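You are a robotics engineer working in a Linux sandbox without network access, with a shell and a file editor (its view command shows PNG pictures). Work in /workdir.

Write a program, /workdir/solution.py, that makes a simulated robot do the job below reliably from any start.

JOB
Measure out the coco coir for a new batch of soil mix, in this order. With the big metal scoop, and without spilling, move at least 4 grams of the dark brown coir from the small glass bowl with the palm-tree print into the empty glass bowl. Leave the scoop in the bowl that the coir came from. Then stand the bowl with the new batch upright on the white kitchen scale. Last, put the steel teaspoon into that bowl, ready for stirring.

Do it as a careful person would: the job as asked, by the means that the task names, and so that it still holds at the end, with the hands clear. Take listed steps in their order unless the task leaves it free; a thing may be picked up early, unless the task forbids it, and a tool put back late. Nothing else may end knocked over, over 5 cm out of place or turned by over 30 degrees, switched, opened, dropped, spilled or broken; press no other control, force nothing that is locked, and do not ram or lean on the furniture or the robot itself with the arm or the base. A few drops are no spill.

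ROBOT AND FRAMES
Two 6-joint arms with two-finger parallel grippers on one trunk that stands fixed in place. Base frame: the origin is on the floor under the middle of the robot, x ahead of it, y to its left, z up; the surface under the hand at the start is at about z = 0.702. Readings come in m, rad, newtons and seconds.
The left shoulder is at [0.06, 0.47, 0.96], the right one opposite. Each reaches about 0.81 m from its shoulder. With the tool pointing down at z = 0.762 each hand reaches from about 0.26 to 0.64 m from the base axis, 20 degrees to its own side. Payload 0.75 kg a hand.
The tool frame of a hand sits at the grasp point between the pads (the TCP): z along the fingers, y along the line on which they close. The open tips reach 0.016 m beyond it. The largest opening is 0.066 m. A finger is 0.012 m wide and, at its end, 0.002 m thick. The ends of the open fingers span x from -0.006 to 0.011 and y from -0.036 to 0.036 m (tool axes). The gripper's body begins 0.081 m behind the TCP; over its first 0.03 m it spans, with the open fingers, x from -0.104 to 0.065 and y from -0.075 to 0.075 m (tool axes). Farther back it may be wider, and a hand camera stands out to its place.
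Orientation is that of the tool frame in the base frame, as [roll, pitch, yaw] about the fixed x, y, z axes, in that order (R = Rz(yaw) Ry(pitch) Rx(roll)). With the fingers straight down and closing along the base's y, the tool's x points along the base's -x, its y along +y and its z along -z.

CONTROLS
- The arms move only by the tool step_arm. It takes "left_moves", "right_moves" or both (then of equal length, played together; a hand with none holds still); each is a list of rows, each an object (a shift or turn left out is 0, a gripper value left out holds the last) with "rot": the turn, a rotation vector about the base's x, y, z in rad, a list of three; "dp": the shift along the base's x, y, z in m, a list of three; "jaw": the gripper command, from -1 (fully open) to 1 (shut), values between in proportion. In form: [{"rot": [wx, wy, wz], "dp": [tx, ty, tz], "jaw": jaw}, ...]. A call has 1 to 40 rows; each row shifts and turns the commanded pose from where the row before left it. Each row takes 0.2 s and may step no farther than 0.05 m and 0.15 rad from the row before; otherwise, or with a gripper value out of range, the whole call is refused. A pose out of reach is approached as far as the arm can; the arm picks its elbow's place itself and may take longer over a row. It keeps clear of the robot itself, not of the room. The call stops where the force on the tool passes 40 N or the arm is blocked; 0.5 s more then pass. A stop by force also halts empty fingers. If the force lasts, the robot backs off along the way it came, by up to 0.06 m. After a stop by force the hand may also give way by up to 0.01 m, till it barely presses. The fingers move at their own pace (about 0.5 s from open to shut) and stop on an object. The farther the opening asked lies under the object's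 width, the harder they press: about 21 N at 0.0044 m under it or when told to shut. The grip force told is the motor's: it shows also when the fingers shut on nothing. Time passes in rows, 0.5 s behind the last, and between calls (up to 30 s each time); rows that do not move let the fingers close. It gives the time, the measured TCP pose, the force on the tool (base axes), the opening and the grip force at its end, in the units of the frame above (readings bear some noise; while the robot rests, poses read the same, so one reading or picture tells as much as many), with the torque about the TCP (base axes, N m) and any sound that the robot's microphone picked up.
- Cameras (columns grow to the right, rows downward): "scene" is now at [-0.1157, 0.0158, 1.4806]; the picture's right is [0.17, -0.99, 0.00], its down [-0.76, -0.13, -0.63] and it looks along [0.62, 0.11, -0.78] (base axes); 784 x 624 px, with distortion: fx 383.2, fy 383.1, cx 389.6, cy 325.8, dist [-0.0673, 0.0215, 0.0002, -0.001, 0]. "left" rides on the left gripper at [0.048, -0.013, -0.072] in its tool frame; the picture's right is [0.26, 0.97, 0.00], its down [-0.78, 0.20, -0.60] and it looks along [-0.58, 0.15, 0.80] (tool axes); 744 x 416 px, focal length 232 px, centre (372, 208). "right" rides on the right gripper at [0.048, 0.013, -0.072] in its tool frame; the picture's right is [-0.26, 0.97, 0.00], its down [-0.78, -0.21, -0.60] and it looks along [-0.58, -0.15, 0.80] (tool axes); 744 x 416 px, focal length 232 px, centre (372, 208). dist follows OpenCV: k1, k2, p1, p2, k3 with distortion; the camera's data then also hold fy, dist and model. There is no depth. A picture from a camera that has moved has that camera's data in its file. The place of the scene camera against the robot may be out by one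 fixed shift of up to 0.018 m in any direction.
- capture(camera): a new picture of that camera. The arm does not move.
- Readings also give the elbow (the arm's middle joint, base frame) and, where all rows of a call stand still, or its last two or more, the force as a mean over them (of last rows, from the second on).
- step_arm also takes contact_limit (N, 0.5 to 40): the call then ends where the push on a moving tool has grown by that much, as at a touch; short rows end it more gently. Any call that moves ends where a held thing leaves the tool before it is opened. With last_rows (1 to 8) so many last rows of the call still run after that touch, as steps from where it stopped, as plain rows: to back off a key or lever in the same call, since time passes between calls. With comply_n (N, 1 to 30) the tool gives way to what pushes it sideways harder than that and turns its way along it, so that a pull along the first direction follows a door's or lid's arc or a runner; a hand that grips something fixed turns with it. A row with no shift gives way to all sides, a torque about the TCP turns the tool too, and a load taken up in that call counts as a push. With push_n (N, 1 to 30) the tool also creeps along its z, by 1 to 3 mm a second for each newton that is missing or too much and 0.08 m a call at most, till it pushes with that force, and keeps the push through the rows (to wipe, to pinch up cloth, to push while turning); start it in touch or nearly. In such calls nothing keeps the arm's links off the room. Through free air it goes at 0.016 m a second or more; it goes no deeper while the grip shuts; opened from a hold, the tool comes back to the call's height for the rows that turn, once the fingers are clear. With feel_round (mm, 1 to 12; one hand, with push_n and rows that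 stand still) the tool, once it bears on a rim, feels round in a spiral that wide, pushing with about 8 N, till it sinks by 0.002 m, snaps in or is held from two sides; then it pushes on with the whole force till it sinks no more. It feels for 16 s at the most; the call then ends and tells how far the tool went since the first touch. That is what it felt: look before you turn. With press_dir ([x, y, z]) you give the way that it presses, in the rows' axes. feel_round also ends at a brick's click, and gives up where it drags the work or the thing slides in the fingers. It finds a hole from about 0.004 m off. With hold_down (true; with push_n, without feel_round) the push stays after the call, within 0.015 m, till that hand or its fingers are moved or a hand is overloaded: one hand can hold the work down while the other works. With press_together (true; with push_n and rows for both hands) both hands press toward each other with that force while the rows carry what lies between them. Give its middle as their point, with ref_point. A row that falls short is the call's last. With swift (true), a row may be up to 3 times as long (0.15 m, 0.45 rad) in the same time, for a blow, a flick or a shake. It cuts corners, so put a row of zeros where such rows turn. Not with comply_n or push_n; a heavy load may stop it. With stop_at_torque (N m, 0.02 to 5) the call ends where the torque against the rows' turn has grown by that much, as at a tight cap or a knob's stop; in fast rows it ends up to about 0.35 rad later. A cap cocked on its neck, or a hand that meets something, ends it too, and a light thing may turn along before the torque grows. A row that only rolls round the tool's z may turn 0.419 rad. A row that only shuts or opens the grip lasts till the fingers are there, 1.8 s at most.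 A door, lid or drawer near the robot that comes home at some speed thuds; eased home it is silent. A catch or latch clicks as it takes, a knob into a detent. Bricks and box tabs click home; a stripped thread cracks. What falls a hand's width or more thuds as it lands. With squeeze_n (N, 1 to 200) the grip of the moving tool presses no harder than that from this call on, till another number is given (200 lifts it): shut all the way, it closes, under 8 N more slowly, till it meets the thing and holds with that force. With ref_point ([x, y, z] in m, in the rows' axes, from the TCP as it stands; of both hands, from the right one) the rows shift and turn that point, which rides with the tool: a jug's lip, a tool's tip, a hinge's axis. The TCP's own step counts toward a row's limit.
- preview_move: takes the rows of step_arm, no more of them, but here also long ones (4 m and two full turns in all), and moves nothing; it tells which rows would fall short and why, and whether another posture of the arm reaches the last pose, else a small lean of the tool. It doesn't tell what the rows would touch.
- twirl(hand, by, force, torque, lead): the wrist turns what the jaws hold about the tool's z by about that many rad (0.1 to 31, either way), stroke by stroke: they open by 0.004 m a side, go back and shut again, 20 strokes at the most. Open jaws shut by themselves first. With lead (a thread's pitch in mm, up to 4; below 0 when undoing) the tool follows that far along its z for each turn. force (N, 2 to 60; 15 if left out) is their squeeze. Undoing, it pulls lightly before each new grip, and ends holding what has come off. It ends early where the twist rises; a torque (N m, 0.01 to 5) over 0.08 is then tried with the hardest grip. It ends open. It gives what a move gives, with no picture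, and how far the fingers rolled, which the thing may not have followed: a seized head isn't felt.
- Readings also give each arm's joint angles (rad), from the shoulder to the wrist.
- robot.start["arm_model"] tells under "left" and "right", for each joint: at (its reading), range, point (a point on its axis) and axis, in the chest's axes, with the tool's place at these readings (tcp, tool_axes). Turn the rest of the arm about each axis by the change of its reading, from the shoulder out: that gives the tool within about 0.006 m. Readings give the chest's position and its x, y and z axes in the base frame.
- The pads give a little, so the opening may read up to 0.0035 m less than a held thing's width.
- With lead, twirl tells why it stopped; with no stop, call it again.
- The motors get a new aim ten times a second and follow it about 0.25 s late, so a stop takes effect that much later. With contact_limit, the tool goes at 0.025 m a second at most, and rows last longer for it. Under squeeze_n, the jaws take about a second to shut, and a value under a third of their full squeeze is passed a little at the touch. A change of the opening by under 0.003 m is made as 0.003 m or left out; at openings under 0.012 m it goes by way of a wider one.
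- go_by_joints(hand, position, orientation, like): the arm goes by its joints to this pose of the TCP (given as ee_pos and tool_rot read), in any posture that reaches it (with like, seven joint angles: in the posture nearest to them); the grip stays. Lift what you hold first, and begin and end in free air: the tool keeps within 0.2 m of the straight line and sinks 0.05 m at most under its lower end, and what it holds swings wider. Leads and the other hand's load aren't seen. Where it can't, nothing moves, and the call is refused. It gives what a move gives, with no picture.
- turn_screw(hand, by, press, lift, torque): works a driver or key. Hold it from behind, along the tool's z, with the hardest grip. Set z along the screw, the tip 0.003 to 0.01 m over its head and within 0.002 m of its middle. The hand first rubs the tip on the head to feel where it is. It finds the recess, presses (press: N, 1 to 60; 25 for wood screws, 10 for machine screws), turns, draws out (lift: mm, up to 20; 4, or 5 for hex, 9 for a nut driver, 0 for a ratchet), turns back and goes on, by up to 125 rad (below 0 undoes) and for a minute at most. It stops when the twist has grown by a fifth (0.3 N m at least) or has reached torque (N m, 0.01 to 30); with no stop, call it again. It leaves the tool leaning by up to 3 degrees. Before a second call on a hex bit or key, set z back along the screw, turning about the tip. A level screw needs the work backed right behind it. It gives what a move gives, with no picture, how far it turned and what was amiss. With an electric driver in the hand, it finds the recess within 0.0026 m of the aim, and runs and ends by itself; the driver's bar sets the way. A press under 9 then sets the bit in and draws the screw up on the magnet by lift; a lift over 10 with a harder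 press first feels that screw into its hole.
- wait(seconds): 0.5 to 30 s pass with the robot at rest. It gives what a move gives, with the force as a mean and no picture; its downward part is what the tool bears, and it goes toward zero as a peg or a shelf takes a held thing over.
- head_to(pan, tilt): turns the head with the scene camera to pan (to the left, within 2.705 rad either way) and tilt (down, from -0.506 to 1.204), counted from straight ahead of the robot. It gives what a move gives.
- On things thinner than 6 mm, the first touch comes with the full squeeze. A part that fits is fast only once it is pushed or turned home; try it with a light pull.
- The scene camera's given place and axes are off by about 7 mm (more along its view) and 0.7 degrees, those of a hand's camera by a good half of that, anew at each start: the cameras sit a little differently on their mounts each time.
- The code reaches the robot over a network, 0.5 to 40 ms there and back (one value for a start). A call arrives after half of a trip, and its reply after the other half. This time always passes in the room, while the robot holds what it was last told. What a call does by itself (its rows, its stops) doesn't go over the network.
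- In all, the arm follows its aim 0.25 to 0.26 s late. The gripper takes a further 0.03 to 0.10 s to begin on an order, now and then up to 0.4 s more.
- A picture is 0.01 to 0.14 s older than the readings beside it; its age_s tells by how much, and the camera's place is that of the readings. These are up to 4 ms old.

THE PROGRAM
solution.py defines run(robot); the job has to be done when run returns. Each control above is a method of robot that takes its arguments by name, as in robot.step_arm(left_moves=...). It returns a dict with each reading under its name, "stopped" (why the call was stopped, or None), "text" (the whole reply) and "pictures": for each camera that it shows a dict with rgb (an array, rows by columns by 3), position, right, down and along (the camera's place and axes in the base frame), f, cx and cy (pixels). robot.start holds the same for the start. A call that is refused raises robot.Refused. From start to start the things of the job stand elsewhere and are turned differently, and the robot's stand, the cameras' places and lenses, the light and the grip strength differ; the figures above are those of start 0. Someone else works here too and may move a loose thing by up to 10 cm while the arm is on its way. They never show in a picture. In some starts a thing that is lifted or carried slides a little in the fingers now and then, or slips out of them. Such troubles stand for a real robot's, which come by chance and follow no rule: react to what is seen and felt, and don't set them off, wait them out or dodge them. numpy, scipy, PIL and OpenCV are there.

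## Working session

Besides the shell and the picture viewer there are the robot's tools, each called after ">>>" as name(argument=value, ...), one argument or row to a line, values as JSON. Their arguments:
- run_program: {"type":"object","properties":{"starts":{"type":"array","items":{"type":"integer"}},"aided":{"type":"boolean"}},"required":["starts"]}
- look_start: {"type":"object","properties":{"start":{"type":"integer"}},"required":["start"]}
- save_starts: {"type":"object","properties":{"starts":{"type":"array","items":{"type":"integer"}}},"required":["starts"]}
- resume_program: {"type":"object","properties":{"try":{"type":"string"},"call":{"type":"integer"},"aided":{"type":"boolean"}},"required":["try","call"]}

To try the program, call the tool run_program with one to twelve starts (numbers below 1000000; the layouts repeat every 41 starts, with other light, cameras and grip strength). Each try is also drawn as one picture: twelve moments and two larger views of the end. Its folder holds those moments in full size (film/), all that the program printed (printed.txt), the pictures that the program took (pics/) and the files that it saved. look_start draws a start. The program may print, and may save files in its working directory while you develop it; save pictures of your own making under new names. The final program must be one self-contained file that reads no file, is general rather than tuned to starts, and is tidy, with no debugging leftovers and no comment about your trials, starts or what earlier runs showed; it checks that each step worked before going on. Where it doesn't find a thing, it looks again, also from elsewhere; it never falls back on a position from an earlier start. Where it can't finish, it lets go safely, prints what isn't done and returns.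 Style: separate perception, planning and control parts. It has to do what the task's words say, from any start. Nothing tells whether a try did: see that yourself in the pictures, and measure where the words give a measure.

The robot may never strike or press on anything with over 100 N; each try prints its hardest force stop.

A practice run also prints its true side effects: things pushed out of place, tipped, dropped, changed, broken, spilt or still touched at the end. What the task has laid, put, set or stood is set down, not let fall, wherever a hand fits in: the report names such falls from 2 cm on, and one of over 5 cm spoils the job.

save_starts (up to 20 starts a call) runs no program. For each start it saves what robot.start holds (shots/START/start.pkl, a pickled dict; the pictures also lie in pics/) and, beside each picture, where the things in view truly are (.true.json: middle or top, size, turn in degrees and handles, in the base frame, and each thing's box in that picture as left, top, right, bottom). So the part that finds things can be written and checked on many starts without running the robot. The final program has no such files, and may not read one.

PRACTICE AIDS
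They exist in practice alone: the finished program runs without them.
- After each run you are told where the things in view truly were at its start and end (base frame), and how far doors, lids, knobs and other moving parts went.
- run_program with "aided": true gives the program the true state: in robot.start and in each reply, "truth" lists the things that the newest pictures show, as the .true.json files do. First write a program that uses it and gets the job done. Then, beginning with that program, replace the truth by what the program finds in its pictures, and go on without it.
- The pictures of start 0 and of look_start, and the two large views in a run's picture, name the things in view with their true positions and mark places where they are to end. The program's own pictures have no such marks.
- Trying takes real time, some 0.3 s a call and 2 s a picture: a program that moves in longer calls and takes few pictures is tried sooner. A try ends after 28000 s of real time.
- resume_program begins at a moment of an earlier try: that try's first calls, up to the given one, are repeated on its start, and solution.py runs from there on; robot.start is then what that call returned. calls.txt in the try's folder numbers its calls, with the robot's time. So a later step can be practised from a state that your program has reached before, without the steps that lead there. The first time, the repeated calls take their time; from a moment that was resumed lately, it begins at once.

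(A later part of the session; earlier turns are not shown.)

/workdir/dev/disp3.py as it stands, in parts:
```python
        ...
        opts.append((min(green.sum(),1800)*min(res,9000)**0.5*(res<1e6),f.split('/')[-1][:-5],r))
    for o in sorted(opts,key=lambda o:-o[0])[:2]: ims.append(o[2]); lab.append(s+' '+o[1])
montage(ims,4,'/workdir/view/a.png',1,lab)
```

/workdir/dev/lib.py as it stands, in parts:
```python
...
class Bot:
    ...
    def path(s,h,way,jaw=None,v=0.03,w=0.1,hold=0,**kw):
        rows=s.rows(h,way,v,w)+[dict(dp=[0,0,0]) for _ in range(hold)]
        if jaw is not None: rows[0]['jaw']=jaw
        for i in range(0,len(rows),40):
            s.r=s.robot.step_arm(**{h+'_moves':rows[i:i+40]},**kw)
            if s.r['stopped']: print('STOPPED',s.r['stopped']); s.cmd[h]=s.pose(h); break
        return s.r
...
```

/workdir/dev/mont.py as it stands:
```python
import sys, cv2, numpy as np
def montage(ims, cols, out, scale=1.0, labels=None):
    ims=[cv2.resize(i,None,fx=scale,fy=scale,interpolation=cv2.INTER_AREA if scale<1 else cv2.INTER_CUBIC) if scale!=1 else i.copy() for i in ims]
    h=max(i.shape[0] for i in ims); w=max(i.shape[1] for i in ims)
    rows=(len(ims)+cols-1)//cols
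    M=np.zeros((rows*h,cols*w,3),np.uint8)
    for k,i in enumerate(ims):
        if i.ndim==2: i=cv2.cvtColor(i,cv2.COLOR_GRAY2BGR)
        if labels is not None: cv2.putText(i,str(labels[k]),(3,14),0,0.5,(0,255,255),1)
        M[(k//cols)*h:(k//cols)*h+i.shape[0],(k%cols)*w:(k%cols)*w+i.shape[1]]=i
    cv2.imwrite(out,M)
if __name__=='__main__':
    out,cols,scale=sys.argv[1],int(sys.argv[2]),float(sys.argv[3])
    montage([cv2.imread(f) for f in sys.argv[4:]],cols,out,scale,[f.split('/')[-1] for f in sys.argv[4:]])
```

View /workdir/view/a.png

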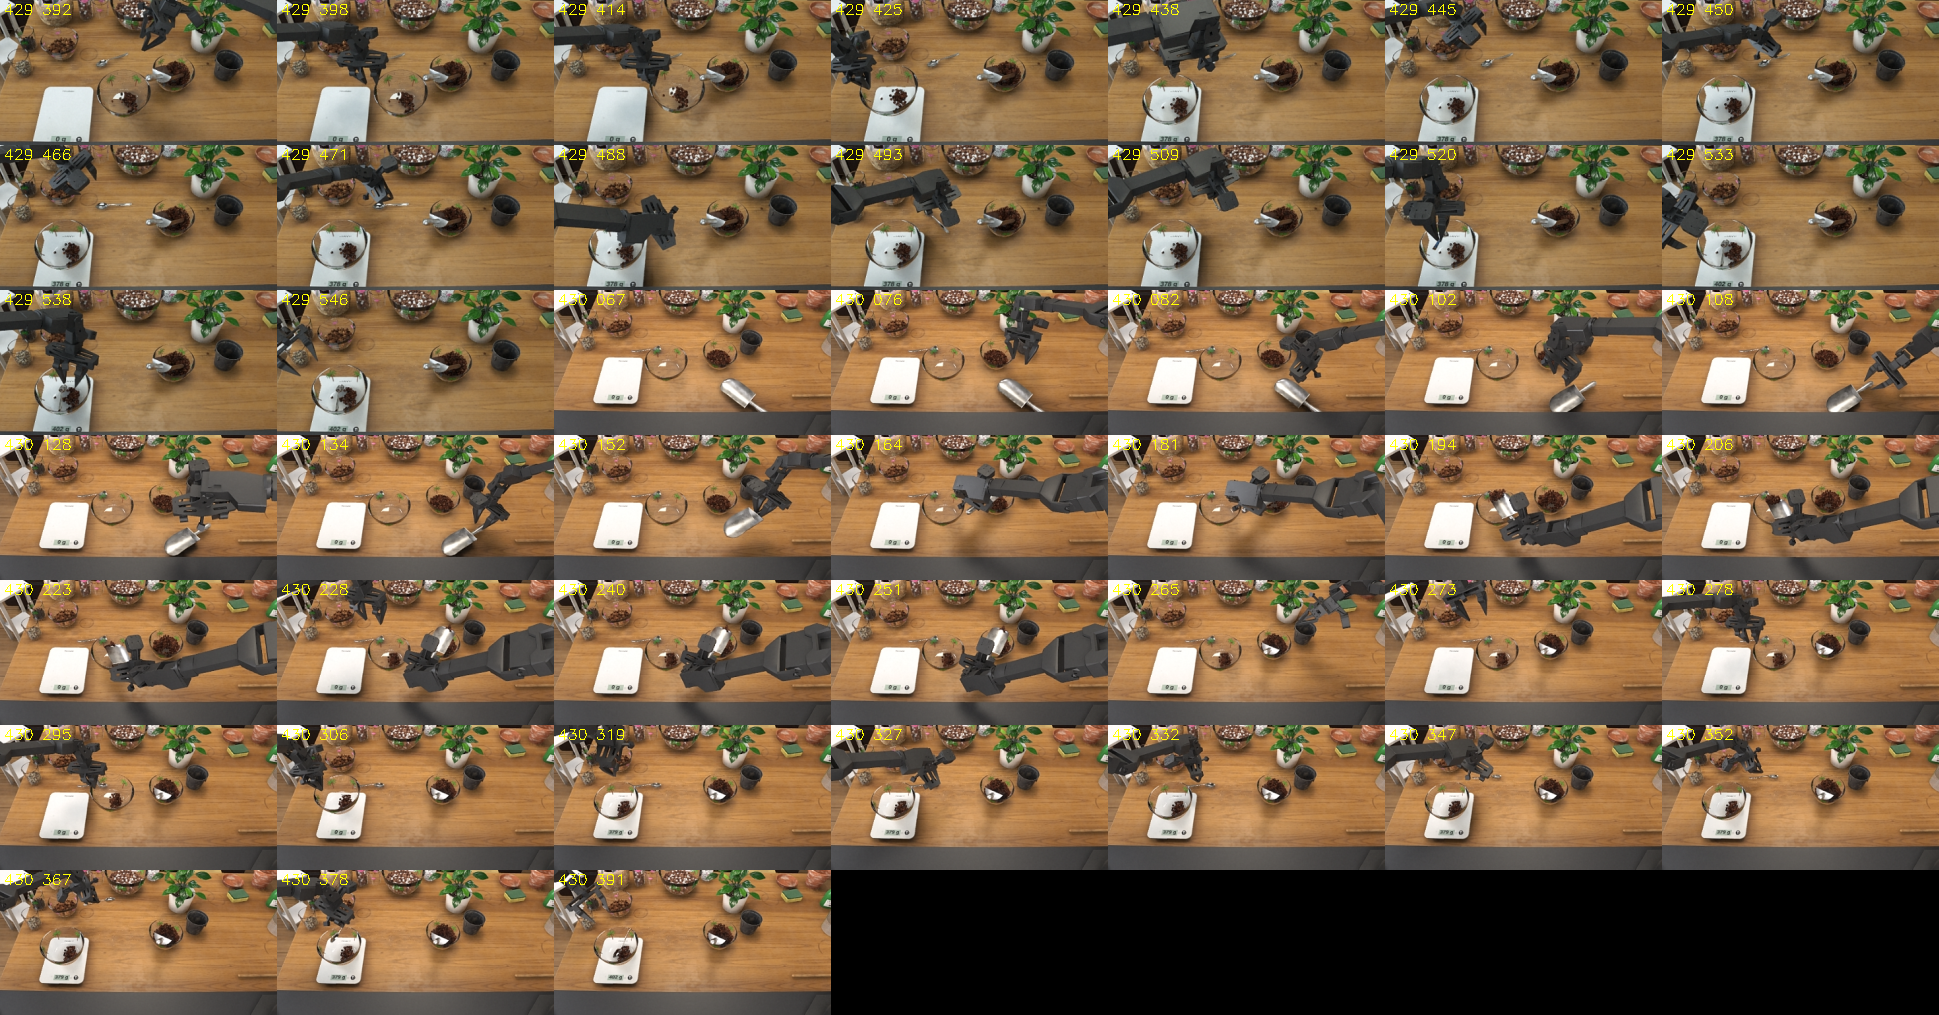

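>>> run_program(
  starts=[440,441,442,443,444,445,446,447],
)

```text
start 440: the program ran to its end; ended at 604 s after 329 calls; force stops 1, the hardest at 40 N; side effects: none; picture: runs/053_start440/film.png
truly, at the start (base frame, m): flour scoop middle [0.271, -0.134, 0.723], turned 125.0 degrees; small palm-print bowl middle [0.486, -0.038, 0.738], turned -87.0 degrees; medium palm-print bowl middle [0.42, 0.15, 0.742], turned -90.0 degrees; kitchen scale pan top [0.388, 0.34, 0.72], turned -90.0 degrees; teaspoon middle [0.636, 0.205, 0.709], turned -28.0 degrees; kitchen scale tare button middle [0.284, 0.285, 0.721], slid to -0.0 (shut 0.0, open 0.002); kitchen scale middle [0.37, 0.34, 0.711], turned -90.0 degrees; small nursery pot middle [0.545, -0.22, 0.744], turned -90.0 degrees; plain glass tumbler middle [0.565, 0.525, 0.745], turned -20.0 degrees; small flamingo bowl middle [0.66, 0.395, 0.738], turned -35.0 degrees; potted climbing plant middle [0.74, -0.17, 0.815], turned -90.0 degrees
truly, at the end (base frame, m): flour scoop middle [0.441, -0.018, 0.788], turned 165.0 degrees; small palm-print bowl middle [0.489, -0.034, 0.738], turned -85.0 degrees; medium palm-print bowl middle [0.388, 0.34, 0.76], turned -97.0 degrees; kitchen scale pan top [0.388, 0.34, 0.72], turned -90.0 degrees; teaspoon middle [0.376, 0.347, 0.759], turned -13.0 degrees; wooden spoon middle [0.3, -0.5, 0.71], turned -90.0 degrees; measuring jug middle [0.55, -0.65, 0.774], turned -70.0 degrees; kitchen scale middle [0.37, 0.34, 0.711], turned -90.0 degrees; plain glass tumbler middle [0.565, 0.525, 0.745], turned -20.0 degrees; kitchen scale tare button middle [0.284, 0.285, 0.721], slid to -0.0 (shut 0.0, open 0.002)
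truly, parts that move: kitchen scale tare button slides from 0 (shut) to 2 (open) mm: -0 at the start, -0 to -0 on the way, -0 at the end; plant mister bottle trigger turns from 0 (shut) to 20 (open) degrees: -0 at the start, -0 to -0 on the way, -0 at the end
Setback: the right arm stopped: stopped in row 1 (right hand): the force on the tool passed its limit at 40 N (the readings are from after the stop); the commanded pose is now the measured one.

start 441: the program ran to its end; ended at 676 s after 328 calls; force stops 0; side effects: none; picture: runs/053_start441/film.png
truly, at the start (base frame, m): flour scoop middle [0.299, -0.223, 0.723], turned -148.0 degrees; small palm-print bowl middle [0.51, -0.12, 0.738], turned -90.0 degrees; medium palm-print bowl middle [0.42, 0.05, 0.742], turned -90.0 degrees; kitchen scale pan top [0.388, 0.24, 0.72], turned -90.0 degrees; teaspoon middle [0.518, 0.231, 0.709], turned -97.0 degrees; kitchen scale tare button middle [0.284, 0.185, 0.721], slid to -0.0 (shut 0.0, open 0.002); kitchen scale middle [0.37, 0.24, 0.711], turned -90.0 degrees
truly, at the end (base frame, m): flour scoop middle [0.464, -0.094, 0.79], turned 152.0 degrees; small palm-print bowl middle [0.51, -0.12, 0.738], turned -90.0 degrees; medium palm-print bowl middle [0.389, 0.238, 0.76], turned -94.0 degrees; kitchen scale pan top [0.388, 0.24, 0.72], turned -90.0 degrees; teaspoon middle [0.4, 0.265, 0.769], turned -134.0 degrees; wooden spoon middle [0.3, -0.6, 0.71], turned -90.0 degrees; plain glass tumbler middle [0.565, 0.425, 0.745], turned -20.0 degrees; small nursery pot middle [0.545, -0.32, 0.744], turned -90.0 degrees; measuring jug middle [0.55, -0.75, 0.774], turned -70.0 degrees
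truly, parts that move: kitchen scale tare button slides from 0 (shut) to 2 (open) mm: -0 at the start, -0 to -0 on the way, -0 at the end; left table drawer slides from 0 (shut) to 300 (open) mm: 0 at the start, 0 to 0 on the way, 0 at the end
Setback: the teaspoon isn't in the fingers.

start 442: the program ran to its end; ended at 755 s after 389 calls; force stops 0; side effects: none; picture: runs/053_start442/film.png
truly, at the start (base frame, m): flour scoop middle [0.253, -0.177, 0.723], turned 161.0 degrees; small palm-print bowl middle [0.46, -0.07, 0.738], turned -90.0 degrees; medium palm-print bowl middle [0.37, 0.1, 0.742], turned -90.0 degrees; kitchen scale pan top [0.338, 0.29, 0.72], turned -90.0 degrees; teaspoon middle [0.545, 0.161, 0.709], turned -159.0 degrees; small nursery pot middle [0.495, -0.27, 0.744], turned -90.0 degrees; kitchen scale middle [0.32, 0.29, 0.711], turned -90.0 degrees; kitchen scale tare button middle [0.234, 0.235, 0.721], slid to -0.0 (shut 0.0, open 0.002); potted climbing plant middle [0.69, -0.22, 0.815], turned -90.0 degrees; small flamingo bowl middle [0.61, 0.345, 0.738], turned -35.0 degrees
truly, at the end (base frame, m): flour scoop middle [0.412, -0.087, 0.789], turned -162.0 degrees; small palm-print bowl middle [0.46, -0.07, 0.738], turned -90.0 degrees; medium palm-print bowl middle [0.335, 0.289, 0.76], turned -94.0 degrees; kitchen scale pan top [0.338, 0.29, 0.72], turned -90.0 degrees; teaspoon middle [0.34, 0.301, 0.759], turned -117.0 degrees; wooden spoon middle [0.25, -0.55, 0.71], turned -90.0 degrees; plain glass tumbler middle [0.515, 0.475, 0.745], turned -20.0 degrees; measuring jug middle [0.5, -0.7, 0.774], turned -70.0 degrees; kitchen scale middle [0.32, 0.29, 0.711], turned -90.0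 degrees; small nursery pot middle [0.495, -0.27, 0.744], turned -90.0 degrees
truly, parts that move: kitchen scale tare button slides from 0 (shut) to 2 (open) mm: -0 at the start, -0 to -0 on the way, -0 at the end; plant mister bottle trigger turns from 0 (shut) to 20 (open) degrees: -0 at the start, -0 to -0 on the way, -0 at the end
Setback: the scoop isn't where it was.

start 443: the program ran to its end; ended at 895 s after 438 calls; force stops 0; side effects: none; picture: runs/053_start443/film.png
truly, at the start (base frame, m): flour scoop middle [0.252, -0.184, 0.723], turned -147.0 degrees; small palm-print bowl middle [0.46, -0.12, 0.738], turned -90.0 degrees; medium palm-print bowl middle [0.37, 0.05, 0.742], turned -90.0 degrees; kitchen scale pan top [0.338, 0.24, 0.72], turned -90.0 degrees; teaspoon middle [0.48, 0.15, 0.709], turned -90.0 degrees; kitchen scale middle [0.32, 0.24, 0.711], turned -90.0 degrees; small flamingo bowl middle [0.61, 0.295, 0.738], turned -35.0 degrees; small nursery pot middle [0.495, -0.32, 0.744], turned -90.0 degrees; plain glass tumbler middle [0.515, 0.425, 0.745], turned -20.0 degrees; potted climbing plant middle [0.69, -0.27, 0.815], turned -90.0 degrees; palm-print tumbler middle [0.64, 0.435, 0.745], turned 0.0 degrees; paper cocktail parasol middle [0.821, 0.22, 0.83], turned -85.0 degrees
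truly, at the end (base frame, m): flour scoop middle [0.411, -0.12, 0.787], turned 178.0 degrees; small palm-print bowl middle [0.46, -0.12, 0.738], turned -90.0 degrees; medium palm-print bowl middle [0.337, 0.24, 0.76], turned -87.0 degrees; kitchen scale pan top [0.338, 0.24, 0.72], turned -90.0 degrees; teaspoon middle [0.32, 0.24, 0.759], turned 32.0 degrees; wooden spoon middle [0.25, -0.6, 0.71], turned -90.0 degrees; plain glass tumbler middle [0.515, 0.425, 0.745], turned -20.0 degrees; small nursery pot middle [0.495, -0.32, 0.744], turned -90.0 degrees; measuring jug middle [0.5, -0.75, 0.774], turned -70.0 degrees; kitchen scale middle [0.32, 0.24, 0.711], turned -90.0 degrees
truly, parts that move: kitchen scale tare button slides from 0 (shut) to 2 (open) mm: -0 at the start, -0 to -0 on the way, -0 at the end

start 444: the program ran to its end; ended at 670 s after 340 calls; force stops 0; side effects: none; picture: runs/053_start444/film.png
truly, at the start (base frame, m): flour scoop middle [0.244, -0.133, 0.723], turned 142.0 degrees; small palm-print bowl middle [0.46, -0.07, 0.738], turned -90.0 degrees; medium palm-print bowl middle [0.37, 0.1, 0.742], turned -90.0 degrees; kitchen scale pan top [0.338, 0.29, 0.72], turned -90.0 degrees; teaspoon middle [0.582, 0.116, 0.709], turned -81.0 degrees; kitchen scale middle [0.32, 0.29, 0.711], turned -90.0 degrees; kitchen scale tare button middle [0.234, 0.235, 0.721], slid to -0.0 (shut 0.0, open 0.002); small nursery pot middle [0.495, -0.27, 0.744], turned -90.0 degrees; potted climbing plant middle [0.69, -0.22, 0.815], turned -90.0 degrees; small flamingo bowl middle [0.61, 0.345, 0.738], turned -35.0 degrees; plain glass tumbler middle [0.515, 0.475, 0.745], turned -20.0 degrees
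truly, at the end (base frame, m): flour scoop middle [0.429, -0.112, 0.788], turned -119.0 degrees; small palm-print bowl middle [0.46, -0.07, 0.738], turned -90.0 degrees; medium palm-print bowl middle [0.337, 0.292, 0.76], turned -99.0 degrees; kitchen scale pan top [0.338, 0.29, 0.72], turned -90.0 degrees; teaspoon middle [0.325, 0.299, 0.759], turned -34.0 degrees; wooden spoon middle [0.25, -0.55, 0.71], turned -90.0 degrees; plain glass tumbler middle [0.515, 0.475, 0.745], turned -20.0 degrees; measuring jug middle [0.5, -0.7, 0.774], turned -70.0 degrees; kitchen scale middle [0.32, 0.29, 0.711], turned -90.0 degrees; small nursery pot middle [0.495, -0.27, 0.744], turned -90.0 degrees
truly, parts that move: kitchen scale tare button slides from 0 (shut) to 2 (open) mm: -0 at the start, -0 to -0 on the way, -0 at the end

start 445: the program ran to its end; ended at 748 s after 373 calls; force stops 0; side effects: none; picture: runs/053_start445/film.png
truly, at the start (base frame, m): flour scoop middle [0.273, -0.225, 0.723], turned 70.0 degrees; small palm-print bowl middle [0.46, -0.07, 0.738], turned -90.0 degrees; medium palm-print bowl middle [0.37, 0.1, 0.742], turned -90.0 degrees; kitchen scale pan top [0.338, 0.29, 0.72], turned -90.0 degrees; teaspoon middle [0.596, 0.162, 0.709], turned -157.0 degrees; small nursery pot middle [0.495, -0.27, 0.744], turned -90.0 degrees; kitchen scale tare button middle [0.234, 0.235, 0.721], slid to -0.0 (shut 0.0, open 0.002); kitchen scale middle [0.32, 0.29, 0.711], turned -90.0 degrees; potted climbing plant middle [0.69, -0.22, 0.815], turned -90.0 degrees
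truly, at the end (base frame, m): flour scoop middle [0.417, -0.039, 0.789], turned 150.0 degrees; small palm-print bowl middle [0.46, -0.07, 0.738], turned -90.0 degrees; medium palm-print bowl middle [0.336, 0.291, 0.76], turned -97.0 degrees; kitchen scale pan top [0.338, 0.29, 0.72], turned -90.0 degrees; teaspoon middle [0.335, 0.303, 0.759], turned -72.0 degrees; wooden spoon middle [0.25, -0.55, 0.71], turned -90.0 degrees; measuring jug middle [0.5, -0.7, 0.774], turned -70.0 degrees; plain glass tumbler middle [0.515, 0.475, 0.745], turned -20.0 degrees; kitchen scale middle [0.32, 0.29, 0.711], turned -90.0 degrees; small nursery pot middle [0.495, -0.27, 0.744], turned -90.0 degrees
truly, parts that move: kitchen scale tare button slides from 0 (shut) to 2 (open) mm: -0 at the start, -0 to -0 on the way, -0 at the end; plant mister bottle trigger turns from 0 (shut) to 20 (open) degrees: -0 at the start, -0 to -0 on the way, -0 at the end

start 446: the program ran to its end; ended at 649 s after 324 calls; force stops 0; side effects: none; picture: runs/053_start446/film.png
truly, at the start (base frame, m): flour scoop middle [0.294, -0.259, 0.723], turned -171.0 degrees; small palm-print bowl middle [0.51, -0.12, 0.738], turned -90.0 degrees; medium palm-print bowl middle [0.42, 0.05, 0.742], turned -90.0 degrees; kitchen scale pan top [0.388, 0.24, 0.72], turned -90.0 degrees; teaspoon middle [0.53, 0.15, 0.709], turned -90.0 degrees; kitchen scale middle [0.37, 0.24, 0.711], turned -90.0 degrees; kitchen scale tare button middle [0.284, 0.185, 0.721], slid to -0.0 (shut 0.0, open 0.002); small flamingo bowl middle [0.66, 0.295, 0.738], turned -35.0 degrees; plain glass tumbler middle [0.565, 0.425, 0.745], turned -20.0 degrees
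truly, at the end (base frame, m): flour scoop middle [0.462, -0.106, 0.789], turned 164.0 degrees; small palm-print bowl middle [0.51, -0.12, 0.738], turned -90.0 degrees; medium palm-print bowl middle [0.387, 0.24, 0.76], turned -94.0 degrees; kitchen scale pan top [0.388, 0.24, 0.72], turned -90.0 degrees; teaspoon middle [0.374, 0.234, 0.759], turned 16.0 degrees; wooden spoon middle [0.3, -0.6, 0.71], turned -90.0 degrees; plain glass tumbler middle [0.565, 0.425, 0.745], turned -20.0 degrees; measuring jug middle [0.55, -0.75, 0.774], turned -70.0 degrees; small nursery pot middle [0.545, -0.32, 0.744], turned -90.0 degrees
truly, parts that move: kitchen scale tare button slides from 0 (shut) to 2 (open) mm: -0 at the start, -0 to -0 on the way, -0 at the end
Setback: the scoop isn't where it was.

start 447: the program ran to its end; ended at 793 s after 405 calls; force stops 0; side effects: none; picture: runs/053_start447/film.png
truly, at the start (base frame, m): flour scoop middle [0.243, -0.264, 0.723], turned -54.0 degrees; small palm-print bowl middle [0.447, -0.135, 0.738], turned 1.0 degrees; medium palm-print bowl middle [0.37, 0.05, 0.742], turned -90.0 degrees; kitchen scale pan top [0.338, 0.24, 0.72], turned -90.0 degrees; teaspoon middle [0.54, 0.049, 0.709], turned -59.0 degrees; small nursery pot middle [0.495, -0.32, 0.744], turned -90.0 degrees; kitchen scale tare button middle [0.234, 0.185, 0.721], slid to -0.0 (shut 0.0, open 0.002); kitchen scale middle [0.32, 0.24, 0.711], turned -90.0 degrees; potted climbing plant middle [0.69, -0.27, 0.815], turned -90.0 degrees
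truly, at the end (base frame, m): flour scoop middle [0.406, -0.17, 0.789], turned -130.0 degrees; small palm-print bowl middle [0.447, -0.135, 0.738], turned 1.0 degrees; medium palm-print bowl middle [0.338, 0.239, 0.76], turned -87.0 degrees; kitchen scale pan top [0.338, 0.24, 0.72], turned -90.0 degrees; teaspoon middle [0.33, 0.246, 0.759], turned -43.0 degrees; wooden spoon middle [0.25, -0.6, 0.71], turned -90.0 degrees; plain glass tumbler middle [0.515, 0.425, 0.745], turned -20.0 degrees; small nursery pot middle [0.495, -0.32, 0.744], turned -90.0 degrees; measuring jug middle [0.5, -0.75, 0.774], turned -70.0 degrees; kitchen scale middle [0.32, 0.24, 0.711], turned -90.0 degrees
truly, parts that move: kitchen scale tare button slides from 0 (shut) to 2 (open) mm: -0 at the start, -0 to -0 on the way, -0 at the end
Setback: the left arm stopped: stopped in row 8 (left hand): the held thing left the tool; the commanded pose is now the measured one.
Setback: the left arm stopped: stopped in row 9 (left hand): the held thing left the tool; the commanded pose is now the measured one.
```

```bash
cd /workdir; python3 dev/disp3.py 053 440:.388,.34 441:.388,.24 442:.338,.29 443:.338,.24 444:.338,.29 445:.338,.29 446:.388,.24 447:.338,.24; cp view/a.png view/b.png; python3 - <<'E'
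import sys,cv2,glob; sys.path.insert(0,'dev')
from mont import montage
fs=sorted(glob.glob('runs/053_start440/pics/*scene.png'))[1:19]
montage([cv2.imread(f)[230:450,290:570] for f in fs],6,'view/a.png',1.1,[f.split('/')[-1][:3] for f in fs])
E
awk '{printf "%s:%s:%s ",$1,$2,substr($4,1,2)}' runs/053_start440/calls.txt | cut -c900-3100
```

```text
6.5:ca 82:159.4:st 83:160.5:wa 84:160.5:ca 85:160.5:ca 86:165.2:st 87:168.2:st 88:169.2:wa 89:169.2:ca 90:169.3:ca 91:170.9:st 92:171.9:wa 93:173.4:st 94:174.5:st 95:175.4:st 96:176.5:st 97:178.9:st 98:179.9:wa 99:180.8:st 100:181.9:st 101:183.4:st 102:187.2:st 103:188.3:st 104:189.3:wa 105:189.3:ca 106:194.5:st 107:195.5:wa 108:195.5:ca 109:195.6:ca 110:199.3:st 111:203.7:st 112:204.7:wa 113:204.8:ca 114:204.8:ca 115:206.4:st 116:207.4:wa 117:208.9:st 118:210.0:st 119:210.9:st 120:212.1:st 121:215.0:st 122:219.8:st 123:220.8:wa 124:220.9:ca 125:225.3:st 126:226.3:wa 127:226.3:ca 128:229.9:st 129:230.9:wa 130:230.9:ca 131:230.9:ca 132:235.7:st 133:239.2:st 134:240.2:wa 135:240.2:ca 136:244.6:st 137:245.7:wa 138:245.7:ca 139:250.8:st 140:251.8:wa 141:251.8:ca 142:251.9:ca 143:253.7:st 144:254.7:wa 145:259.9:st 146:268.4:st 147:270.7:st 148:274.3:st 149:275.3:wa 150:275.3:ca 151:278.6:st 152:279.6:wa 153:279.6:ca 154:282.4:st 155:283.4:wa 156:283.4:ca 157:283.5:ca 158:291.6:st 159:295.0:st 160:296.0:wa 161:296.0:ca 162:299.3:st 163:300.3:wa 164:300.3:ca 165:303.5:st 166:304.5:wa 167:304.5:ca 168:304.6:ca 169:306.5:st 170:307.5:wa 171:316.1:st 172:317.2:st 173:318.7:wa 174:323.9:st 175:327.4:st 176:328.4:wa 177:328.4:ca 178:331.7:st 179:332.7:wa 180:332.8:ca 181:335.9:st 182:336.9:wa 183:336.9:ca 184:337.0:ca 185:345.4:st 186:348.6:st 187:349.6:wa 188:349.6:ca 189:349.7:ca 190:354.9:st 191:355.9:wa 192:355.9:ca 193:359.2:st 194:360.2:wa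 195:360.2:ca 196:367.2:st 197:368.2:wa 198:368.2:ca 199:368.2:ca 200:370.0:st 201:374.8:st 202:375.8:wa 203:375.8:ca 204:380.8:st 205:381.8:wa 206:381.8:ca 207:385.8:st 208:386.8:wa 209:386.8:ca 210:386.8:ca 211:388.3:st 212:389.3:wa 213:397.3:st 214:398.4:st 215:399.9:st 216:404.1:st 217:405.3:st 218:406.3:wa 219:406.3:ca 220:412.4:st 221:416.1:st 222:417.1:wa 223:417.1:ca 224:417.2:ca 225:421.2:st 226:422.2:wa 227:422.2:ca 228:425.9:st 229:427.0:wa 230:427.0:ca 231:427.0:ca 232:428.9:st 233:434.8:st 234:435.8:wa 235:435.8:ca 236:435.9:ca 237:437.2:st 238:438.2:wa 239:439.8:st 240:440.9:st 241:442.6:st 242:443.6:wa 243:448.2:st 244:449.2:wa 245:449.3:ca 246:452.7:st 247:453.7:wa 248:453.7:ca 249:460.1:st 250:461.1:wa 251:461.1:ca 25
```

View /workdir/view/b.png

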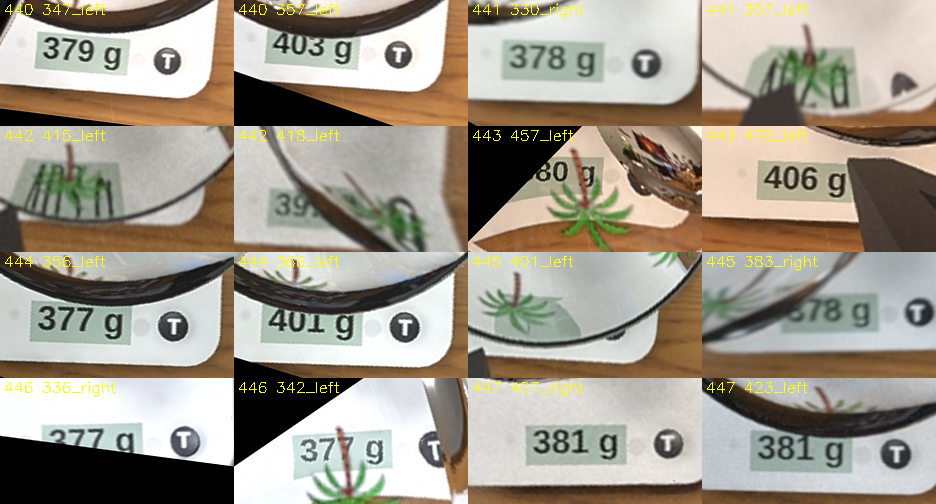

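View /workdir/view/a.png

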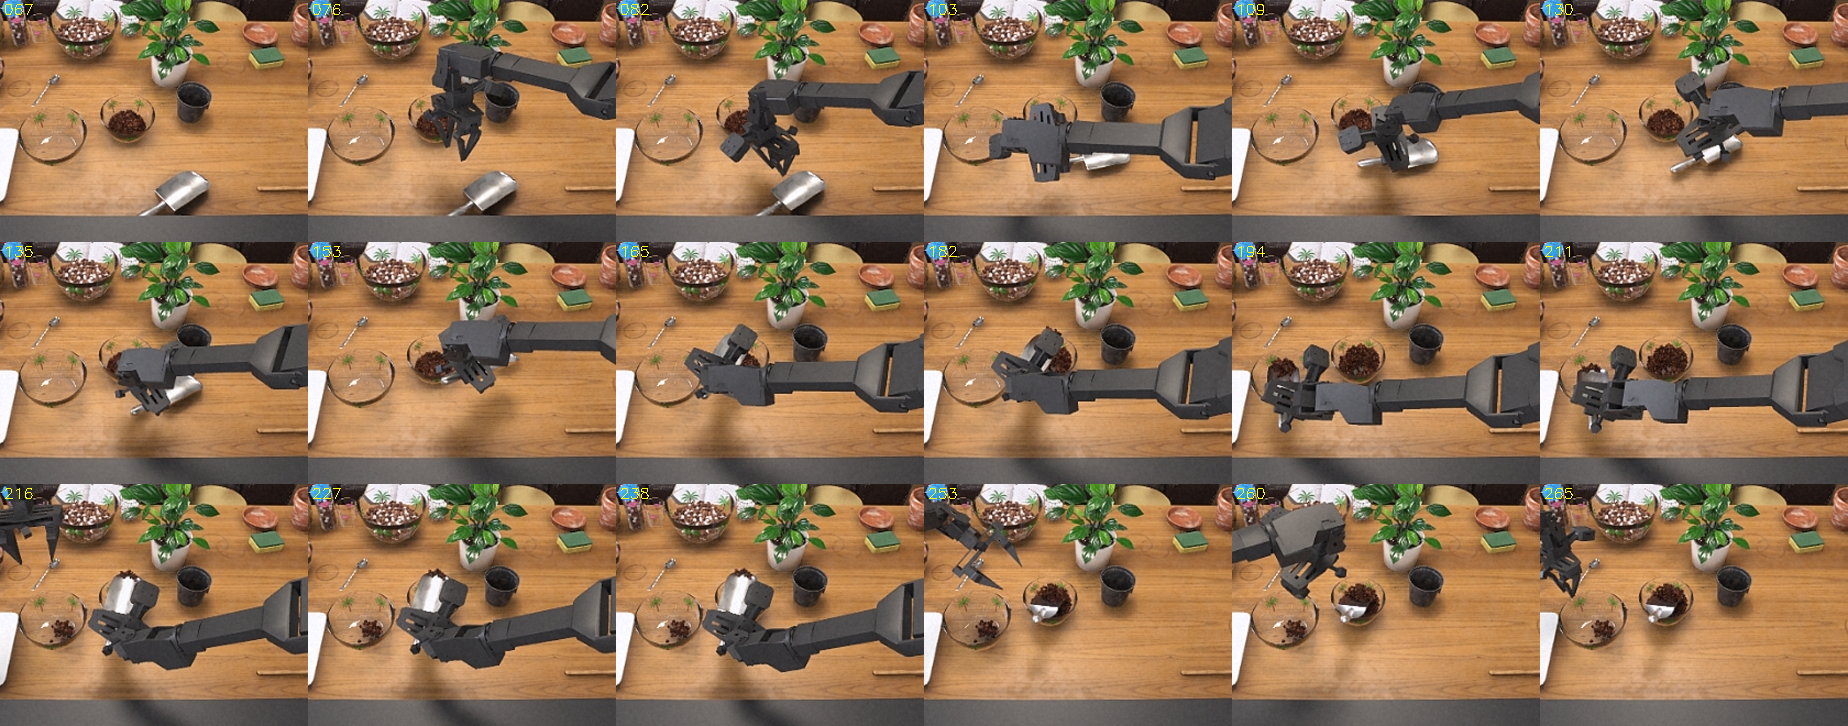

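```bash
cd /workdir; awk '{printf "%s:%.1f%s ",$1,$2-p,substr($4,1,1); p=$2}' runs/053_start440/calls.txt | cut -c400-1000; echo; awk '{printf "%s:%.1f%s ",$1,$2-p,substr($4,1,1); p=$2}' runs/053_start440/calls.txt | cut -c2100-; python3 - <<'E'
import sys,cv2,glob; sys.path.insert(0,'dev')
from mont import montage
fs=sorted(glob.glob('runs/053_start442/pics/*scene.png'))[-7:]
ims=[cv2.resize(cv2.imread(f)[330:470,200:370],None,fx=2.5,fy=2.5,interpolation=cv2.INTER_CUBIC) for f in fs]
montage(ims,4,'view/a.png',1,[f.split('/')[-1][:3] for f in fs])
E
sed -i 's/\[-14:\]/[-int(__import__("os").environ.get("N",14)):]/; s/\[:2\]: ims/[:int(__import__("os").environ.get("K",2))]: ims/' dev/disp3.py; cp view/a.png view/b.png; N=26 K=12 python3 dev/disp3.py 053 442:.338,.29
```

```text
52:0.0c 53:2.5s 54:0.0c 55:29.0s 56:1.0w 57:0.0c 58:4.2s 59:1.1w 60:0.0c 61:0.0c 62:4.6s 63:6.9s 64:1.0w 65:0.0c 66:0.0c 67:1.6s 68:1.1w 69:1.5s 70:1.1s 71:3.3s 72:1.0w 73:1.1s 74:0.7s 75:1.1s 76:2.4s 77:1.0w 78:2.4s 79:1.1s 80:1.0w 81:0.0c 82:2.9s 83:1.1w 84:0.0c 85:0.0c 86:4.7s 87:3.0s 88:1.0w 89:0.0c 90:0.1c 91:1.6s 92:1.0w 93:1.5s 94:1.1s 95:0.9s 96:1.1s 97:2.4s 98:1.0w 99:0.9s 100:1.1s 101:1.5s 102:3.8s 103:1.1s 104:1.0w 105:0.0c 106:5.2s 107:1.0w 108:0.0c 109:0.1c 110:3.7s 111:4.4s 112:1.0w 113:0.1c 114:0.0c 115:1.6s 116:1.0w 117:1.5s 118:1.1s 119:0.9s 120:1.2s 121:2.9s 122:4.8s 123:1.0w 

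46:3.4s 247:1.0w 248:0.0c 249:6.4s 250:1.0w 251:0.0c 252:0.0c 253:4.8s 254:7.3s 255:1.0w 256:0.1c 257:7.0s 258:1.0w 259:0.0c 260:6.4s 261:1.0w 262:0.0c 263:0.1c 264:1.2s 265:1.0w 266:3.0s 267:1.1s 268:1.5s 269:2.8s 270:1.1s 271:1.0w 272:0.0c 273:3.1s 274:1.0w 275:0.0c 276:0.0c 277:4.6s 278:1.0w 279:0.0c 280:5.7s 281:1.0w 282:0.0c 283:0.1c 284:2.7s 285:2.7s 286:1.0w 287:0.0c 288:0.0c 289:1.4s 290:1.0w 291:1.6s 292:1.1s 293:3.1s 294:4.9s 295:1.0w 296:0.0c 297:4.8s 298:1.0w 299:0.1c 300:7.2s 301:1.0w 302:0.0c 303:0.1c 304:4.4s 305:9.0s 306:1.7s 307:1.0w 308:0.1c 309:5.1s 310:1.0w 311:0.1c 312:6.7s 313:1.0w 314:0.0c 315:0.0c 316:1.1s 317:1.0w 318:2.9s 319:1.1s 320:1.5s 321:2.2s 322:1.2s 323:1.0w 324:0.0c 325:3.6s 326:1.0w 327:0.0c 328:0.1c 329:3.0s 
```

View /workdir/view/a.png

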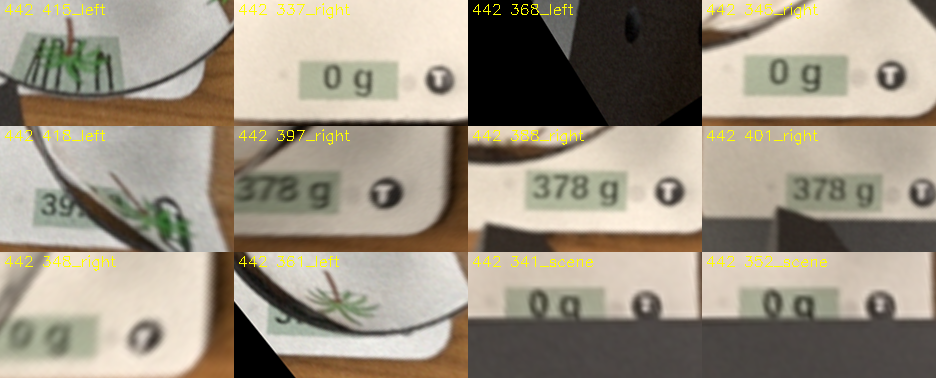

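>>> run_program(
  starts=[448,449,450,451,452,453,454,455],
)

```text
start 448: the program ran to its end; ended at 652 s after 329 calls; force stops 0; side effects: none; picture: runs/054_start448/film.png
truly, at the start (base frame, m): flour scoop middle [0.28, -0.258, 0.723], turned 123.0 degrees; small palm-print bowl middle [0.46, -0.17, 0.738], turned -90.0 degrees; medium palm-print bowl middle [0.37, 0.0, 0.742], turned -90.0 degrees; kitchen scale pan top [0.338, 0.19, 0.72], turned -90.0 degrees; teaspoon middle [0.597, 0.036, 0.709], turned 104.0 degrees; kitchen scale tare button middle [0.234, 0.135, 0.721], slid to -0.0 (shut 0.0, open 0.002); kitchen scale middle [0.32, 0.19, 0.711], turned -90.0 degrees
truly, at the end (base frame, m): flour scoop middle [0.415, -0.146, 0.789], turned 151.0 degrees; small palm-print bowl middle [0.46, -0.17, 0.738], turned -90.0 degrees; medium palm-print bowl middle [0.338, 0.19, 0.76], turned -94.0 degrees; kitchen scale pan top [0.338, 0.19, 0.72], turned -90.0 degrees; teaspoon middle [0.332, 0.205, 0.76], turned -103.0 degrees; small nursery pot middle [0.495, -0.37, 0.744], turned -90.0 degrees; wooden spoon middle [0.25, -0.65, 0.71], turned -90.0 degrees; plain glass tumbler middle [0.515, 0.375, 0.745], turned -20.0 degrees
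truly, parts that move: kitchen scale tare button slides from 0 (shut) to 2 (open) mm: -0 at the start, -0 to -0 on the way, -0 at the end

start 449: the program ran to its end; ended at 914 s after 440 calls; force stops 0; side effects: none; picture: runs/054_start449/film.png
truly, at the start (base frame, m): flour scoop middle [0.261, -0.193, 0.723], turned -180.0 degrees; small palm-print bowl middle [0.46, -0.17, 0.738], turned -90.0 degrees; medium palm-print bowl middle [0.37, 0.0, 0.742], turned -90.0 degrees; kitchen scale pan top [0.338, 0.19, 0.72], turned -90.0 degrees; teaspoon middle [0.568, 0.065, 0.709], turned -133.0 degrees; kitchen scale tare button middle [0.234, 0.135, 0.721], slid to -0.0 (shut 0.0, open 0.002); kitchen scale middle [0.32, 0.19, 0.711], turned -90.0 degrees; small nursery pot middle [0.495, -0.37, 0.744], turned -90.0 degrees
truly, at the end (base frame, m): flour scoop middle [0.415, -0.142, 0.79], turned 151.0 degrees; small palm-print bowl middle [0.46, -0.17, 0.738], turned -90.0 degrees; medium palm-print bowl middle [0.338, 0.19, 0.76], turned -94.0 degrees; kitchen scale pan top [0.338, 0.19, 0.72], turned -90.0 degrees; teaspoon middle [0.327, 0.193, 0.759], turned -29.0 degrees; small nursery pot middle [0.495, -0.37, 0.744], turned -90.0 degrees; wooden spoon middle [0.25, -0.65, 0.71], turned -90.0 degrees; plain glass tumbler middle [0.515, 0.375, 0.745], turned -20.0 degrees
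truly, parts that move: kitchen scale tare button slides from 0 (shut) to 2 (open) mm: -0 at the start, -0 to -0 on the way, -0 at the end

start 450: the program ran to its end; ended at 804 s after 412 calls; force stops 0; side effects: none; picture: runs/054_start450/film.png
truly, at the start (base frame, m): flour scoop middle [0.232, -0.257, 0.723], turned -122.0 degrees; small palm-print bowl middle [0.41, -0.17, 0.738], turned -90.0 degrees; medium palm-print bowl middle [0.32, 0.0, 0.742], turned -90.0 degrees; kitchen scale pan top [0.288, 0.19, 0.72], turned -90.0 degrees; teaspoon middle [0.54, 0.096, 0.709], turned 178.0 degrees; small nursery pot middle [0.445, -0.37, 0.744], turned -90.0 degrees; potted climbing plant middle [0.64, -0.32, 0.815], turned -90.0 degrees; kitchen scale middle [0.27, 0.19, 0.711], turned -90.0 degrees; small flamingo bowl middle [0.56, 0.245, 0.738], turned -35.0 degrees; plain glass tumbler middle [0.465, 0.375, 0.745], turned -20.0 degrees
truly, at the end (base frame, m): flour scoop middle [0.383, -0.213, 0.789], turned -116.0 degrees; small palm-print bowl middle [0.41, -0.169, 0.738], turned -90.0 degrees; medium palm-print bowl middle [0.286, 0.191, 0.76], turned -98.0 degrees; kitchen scale pan top [0.288, 0.19, 0.72], turned -90.0 degrees; teaspoon middle [0.276, 0.195, 0.759], turned -5.0 degrees; small nursery pot middle [0.445, -0.37, 0.744], turned -90.0 degrees; plain glass tumbler middle [0.465, 0.375, 0.745], turned -20.0 degrees; wooden spoon middle [0.2, -0.65, 0.71], turned -90.0 degrees; measuring jug middle [0.45, -0.8, 0.774], turned -70.0 degrees; palm-print tumbler middle [0.59, 0.385, 0.745], turned 0.0 degrees
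truly, parts that move: kitchen scale tare button slides from 0 (shut) to 2 (open) mm: -0 at the start, -0 to -0 on the way, -0 at the end
Setback: the scoop isn't where it was.

start 451: the program ran to its end; ended at 914 s after 454 calls; force stops 0; side effects: none; picture: runs/054_start451/film.png
truly, at the start (base frame, m): flour scoop middle [0.262, -0.164, 0.723], turned 142.0 degrees; small palm-print bowl middle [0.46, -0.07, 0.738], turned -90.0 degrees; medium palm-print bowl middle [0.37, 0.1, 0.742], turned -90.0 degrees; kitchen scale pan top [0.338, 0.29, 0.72], turned -90.0 degrees; teaspoon middle [0.554, 0.096, 0.709], turned 19.0 degrees; kitchen scale middle [0.32, 0.29, 0.711], turned -90.0 degrees; small nursery pot middle [0.495, -0.27, 0.744], turned -90.0 degrees; kitchen scale tare button middle [0.234, 0.235, 0.721], slid to -0.0 (shut 0.0, open 0.002); small flamingo bowl middle [0.61, 0.345, 0.738], turned -35.0 degrees; potted climbing plant middle [0.69, -0.22, 0.815], turned -90.0 degrees; plain glass tumbler middle [0.515, 0.475, 0.745], turned -20.0 degrees; paper cocktail parasol middle [0.821, 0.27, 0.83], turned -85.0 degrees; palm-print tumbler middle [0.64, 0.485, 0.745], turned 0.0 degrees
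truly, at the end (base frame, m): flour scoop middle [0.416, -0.044, 0.79], turned 151.0 degrees; small palm-print bowl middle [0.46, -0.07, 0.738], turned -90.0 degrees; medium palm-print bowl middle [0.335, 0.291, 0.76], turned -97.0 degrees; kitchen scale pan top [0.338, 0.29, 0.72], turned -90.0 degrees; teaspoon middle [0.321, 0.311, 0.768], turned -59.0 degrees; wooden spoon middle [0.25, -0.55, 0.71], turned -90.0 degrees; plain glass tumbler middle [0.515, 0.475, 0.745], turned -20.0 degrees; measuring jug middle [0.5, -0.7, 0.774], turned -70.0 degrees; kitchen scale middle [0.32, 0.29, 0.711], turned -90.0 degrees; small nursery pot middle [0.495, -0.27, 0.744], turned -90.0 degrees; kitchen scale tare button middle [0.234, 0.235, 0.721], slid to -0.0 (shut 0.0, open 0.002)
truly, parts that move: kitchen scale tare button slides from 0 (shut) to 2 (open) mm: -0 at the start, -0 to -0 on the way, -0 at the end; plant mister bottle trigger turns from 0 (shut) to 20 (open) degrees: -0 at the start, -0 to -0 on the way, -0 at the end
Setback: the teaspoon isn't where it was.

start 452: the program ran to its end; ended at 847 s after 403 calls; force stops 0; side effects: none; picture: runs/054_start452/film.png
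truly, at the start (base frame, m): flour scoop middle [0.323, -0.315, 0.723], turned -129.0 degrees; small palm-print bowl middle [0.51, -0.22, 0.738], turned -90.0 degrees; medium palm-print bowl middle [0.42, -0.05, 0.742], turned -90.0 degrees; kitchen scale pan top [0.388, 0.14, 0.72], turned -90.0 degrees; teaspoon middle [0.554, -0.057, 0.709], turned 84.0 degrees; kitchen scale tare button middle [0.284, 0.085, 0.721], slid to -0.0 (shut 0.0, open 0.002); kitchen scale middle [0.37, 0.14, 0.711], turned -90.0 degrees; small nursery pot middle [0.545, -0.42, 0.744], turned -90.0 degrees; small flamingo bowl middle [0.66, 0.195, 0.738], turned -35.0 degrees; plain glass tumbler middle [0.565, 0.325, 0.745], turned -20.0 degrees
truly, at the end (base frame, m): flour scoop middle [0.462, -0.206, 0.788], turned 166.0 degrees; small palm-print bowl middle [0.51, -0.22, 0.738], turned -90.0 degrees; medium palm-print bowl middle [0.39, 0.14, 0.76], turned -102.0 degrees; kitchen scale pan top [0.388, 0.14, 0.72], turned -90.0 degrees; teaspoon middle [0.381, 0.144, 0.76], turned -29.0 degrees; small nursery pot middle [0.545, -0.42, 0.744], turned -90.0 degrees; wooden spoon middle [0.3, -0.7, 0.71], turned -90.0 degrees; plain glass tumbler middle [0.565, 0.325, 0.745], turned -20.0 degrees
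truly, parts that move: kitchen scale tare button slides from 0 (shut) to 2 (open) mm: -0 at the start, -0 to -0 on the way, -0 at the end

start 453: the program ran to its end; ended at 713 s after 350 calls; force stops 0; side effects: none; picture: runs/054_start453/film.png
truly, at the start (base frame, m): flour scoop middle [0.274, -0.307, 0.723], turned -84.0 degrees; small palm-print bowl middle [0.477, -0.197, 0.738], turned 114.0 degrees; medium palm-print bowl middle [0.391, -0.001, 0.742], turned 178.0 degrees; kitchen scale pan top [0.388, 0.19, 0.72], turned -90.0 degrees; teaspoon middle [0.53, 0.1, 0.709], turned -90.0 degrees; kitchen scale tare button middle [0.284, 0.135, 0.721], slid to -0.0 (shut 0.0, open 0.002); kitchen scale middle [0.37, 0.19, 0.711], turned -90.0 degrees
truly, at the end (base frame, m): flour scoop middle [0.432, -0.221, 0.789], turned -150.0 degrees; small palm-print bowl middle [0.477, -0.197, 0.738], turned 114.0 degrees; medium palm-print bowl middle [0.388, 0.189, 0.76], turned 176.0 degrees; kitchen scale pan top [0.388, 0.19, 0.72], turned -90.0 degrees; teaspoon middle [0.372, 0.197, 0.759], turned -57.0 degrees; wooden spoon middle [0.3, -0.65, 0.71], turned -90.0 degrees; small nursery pot middle [0.545, -0.37, 0.744], turned -90.0 degrees; plain glass tumbler middle [0.565, 0.375, 0.745], turned -20.0 degrees
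truly, parts that move: kitchen scale tare button slides from 0 (shut) to 2 (open) mm: -0 at the start, -0 to -0 on the way, -0 at the end; right table drawer slides from 0 (shut) to 300 (open) mm: 0 at the start, 0 to 0 on the way, 0 at the end

start 454: the program ran to its end; ended at 735 s after 378 calls; force stops 0; side effects: none; picture: runs/054_start454/film.png
truly, at the start (base frame, m): flour scoop middle [0.33, -0.227, 0.723], turned -124.0 degrees; small palm-print bowl middle [0.51, -0.12, 0.738], turned -90.0 degrees; medium palm-print bowl middle [0.42, 0.05, 0.742], turned -90.0 degrees; kitchen scale pan top [0.388, 0.24, 0.72], turned -90.0 degrees; teaspoon middle [0.606, 0.088, 0.709], turned 127.0 degrees; kitchen scale tare button middle [0.284, 0.185, 0.721], slid to -0.0 (shut 0.0, open 0.002); kitchen scale middle [0.37, 0.24, 0.711], turned -90.0 degrees; small nursery pot middle [0.545, -0.32, 0.744], turned -90.0 degrees
truly, at the end (base frame, m): flour scoop middle [0.467, -0.089, 0.79], turned 151.0 degrees; small palm-print bowl middle [0.51, -0.12, 0.738], turned -90.0 degrees; medium palm-print bowl middle [0.39, 0.236, 0.76], turned -94.0 degrees; kitchen scale pan top [0.388, 0.24, 0.72], turned -90.0 degrees; teaspoon middle [0.691, 0.084, 0.709], turned 129.0 degrees; wooden spoon middle [0.3, -0.6, 0.71], turned -90.0 degrees; plain glass tumbler middle [0.565, 0.425, 0.745], turned -20.0 degrees; small nursery pot middle [0.545, -0.32, 0.744], turned -90.0 degrees; measuring jug middle [0.55, -0.75, 0.774], turned -70.0 degrees; kitchen scale middle [0.37, 0.24, 0.711], turned -90.0 degrees
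truly, parts that move: kitchen scale tare button slides from 0 (shut) to 2 (open) mm: -0 at the start, -0 to -0 on the way, -0 at the end
Setback: the teaspoon isn't where it was.
Setback: the teaspoon can't be picked up where it lies.
Setback: the teaspoon can't be picked up where it lies.
Setback: the teaspoon can't be picked up where it lies.
Setback: the teaspoon can't be picked up where it lies.
Setback: the teaspoon can't be picked up where it lies.
Setback: the teaspoon can't be picked up where it lies.
Setback: the teaspoon can't be picked up where it lies.
Setback: the teaspoon can't be picked up where it lies.
Setback: the teaspoon can't be picked up where it lies.
Setback: the teaspoon can't be picked up where it lies.
Setback: the teaspoon can't be picked up where it lies.
Setback: the teaspoon can't be picked up where it lies.
Setback: the teaspoon can't be picked up where it lies.
Setback: the teaspoon can't be picked up where it lies.
Setback: the teaspoon can't be picked up where it lies.
Stopped, since the teaspoon can't be picked up where it lies. Not done: putting the teaspoon in.

start 455: the program ran to its end; ended at 730 s after 367 calls; force stops 0; side effects: none; picture: runs/054_start455/film.png
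truly, at the start (base frame, m): flour scoop middle [0.263, -0.176, 0.723], turned 87.0 degrees; small palm-print bowl middle [0.46, -0.152, 0.738], turned 120.0 degrees; medium palm-print bowl middle [0.381, 0.055, 0.742], turned -2.0 degrees; kitchen scale pan top [0.388, 0.24, 0.72], turned -90.0 degrees; teaspoon middle [0.588, 0.11, 0.709], turned -135.0 degrees; kitchen scale tare button middle [0.284, 0.185, 0.721], slid to -0.0 (shut 0.0, open 0.002); kitchen scale middle [0.37, 0.24, 0.711], turned -90.0 degrees
truly, at the end (base frame, m): flour scoop middle [0.426, -0.119, 0.788], turned 150.0 degrees; small palm-print bowl middle [0.467, -0.149, 0.738], turned 119.0 degrees; medium palm-print bowl middle [0.389, 0.24, 0.76], turned 2.0 degrees; kitchen scale pan top [0.388, 0.24, 0.72], turned -90.0 degrees; teaspoon middle [0.375, 0.238, 0.759], turned 1.0 degrees; wooden spoon middle [0.3, -0.6, 0.71], turned -90.0 degrees; plain glass tumbler middle [0.565, 0.425, 0.745], turned -20.0 degrees; small nursery pot middle [0.545, -0.32, 0.744], turned -90.0 degrees; measuring jug middle [0.55, -0.75, 0.774], turned -70.0 degrees
truly, parts that move: kitchen scale tare button slides from 0 (shut) to 2 (open) mm: -0 at the start, -0 to -0 on the way, -0 at the end
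Setback: the scoop isn't where it was.
```

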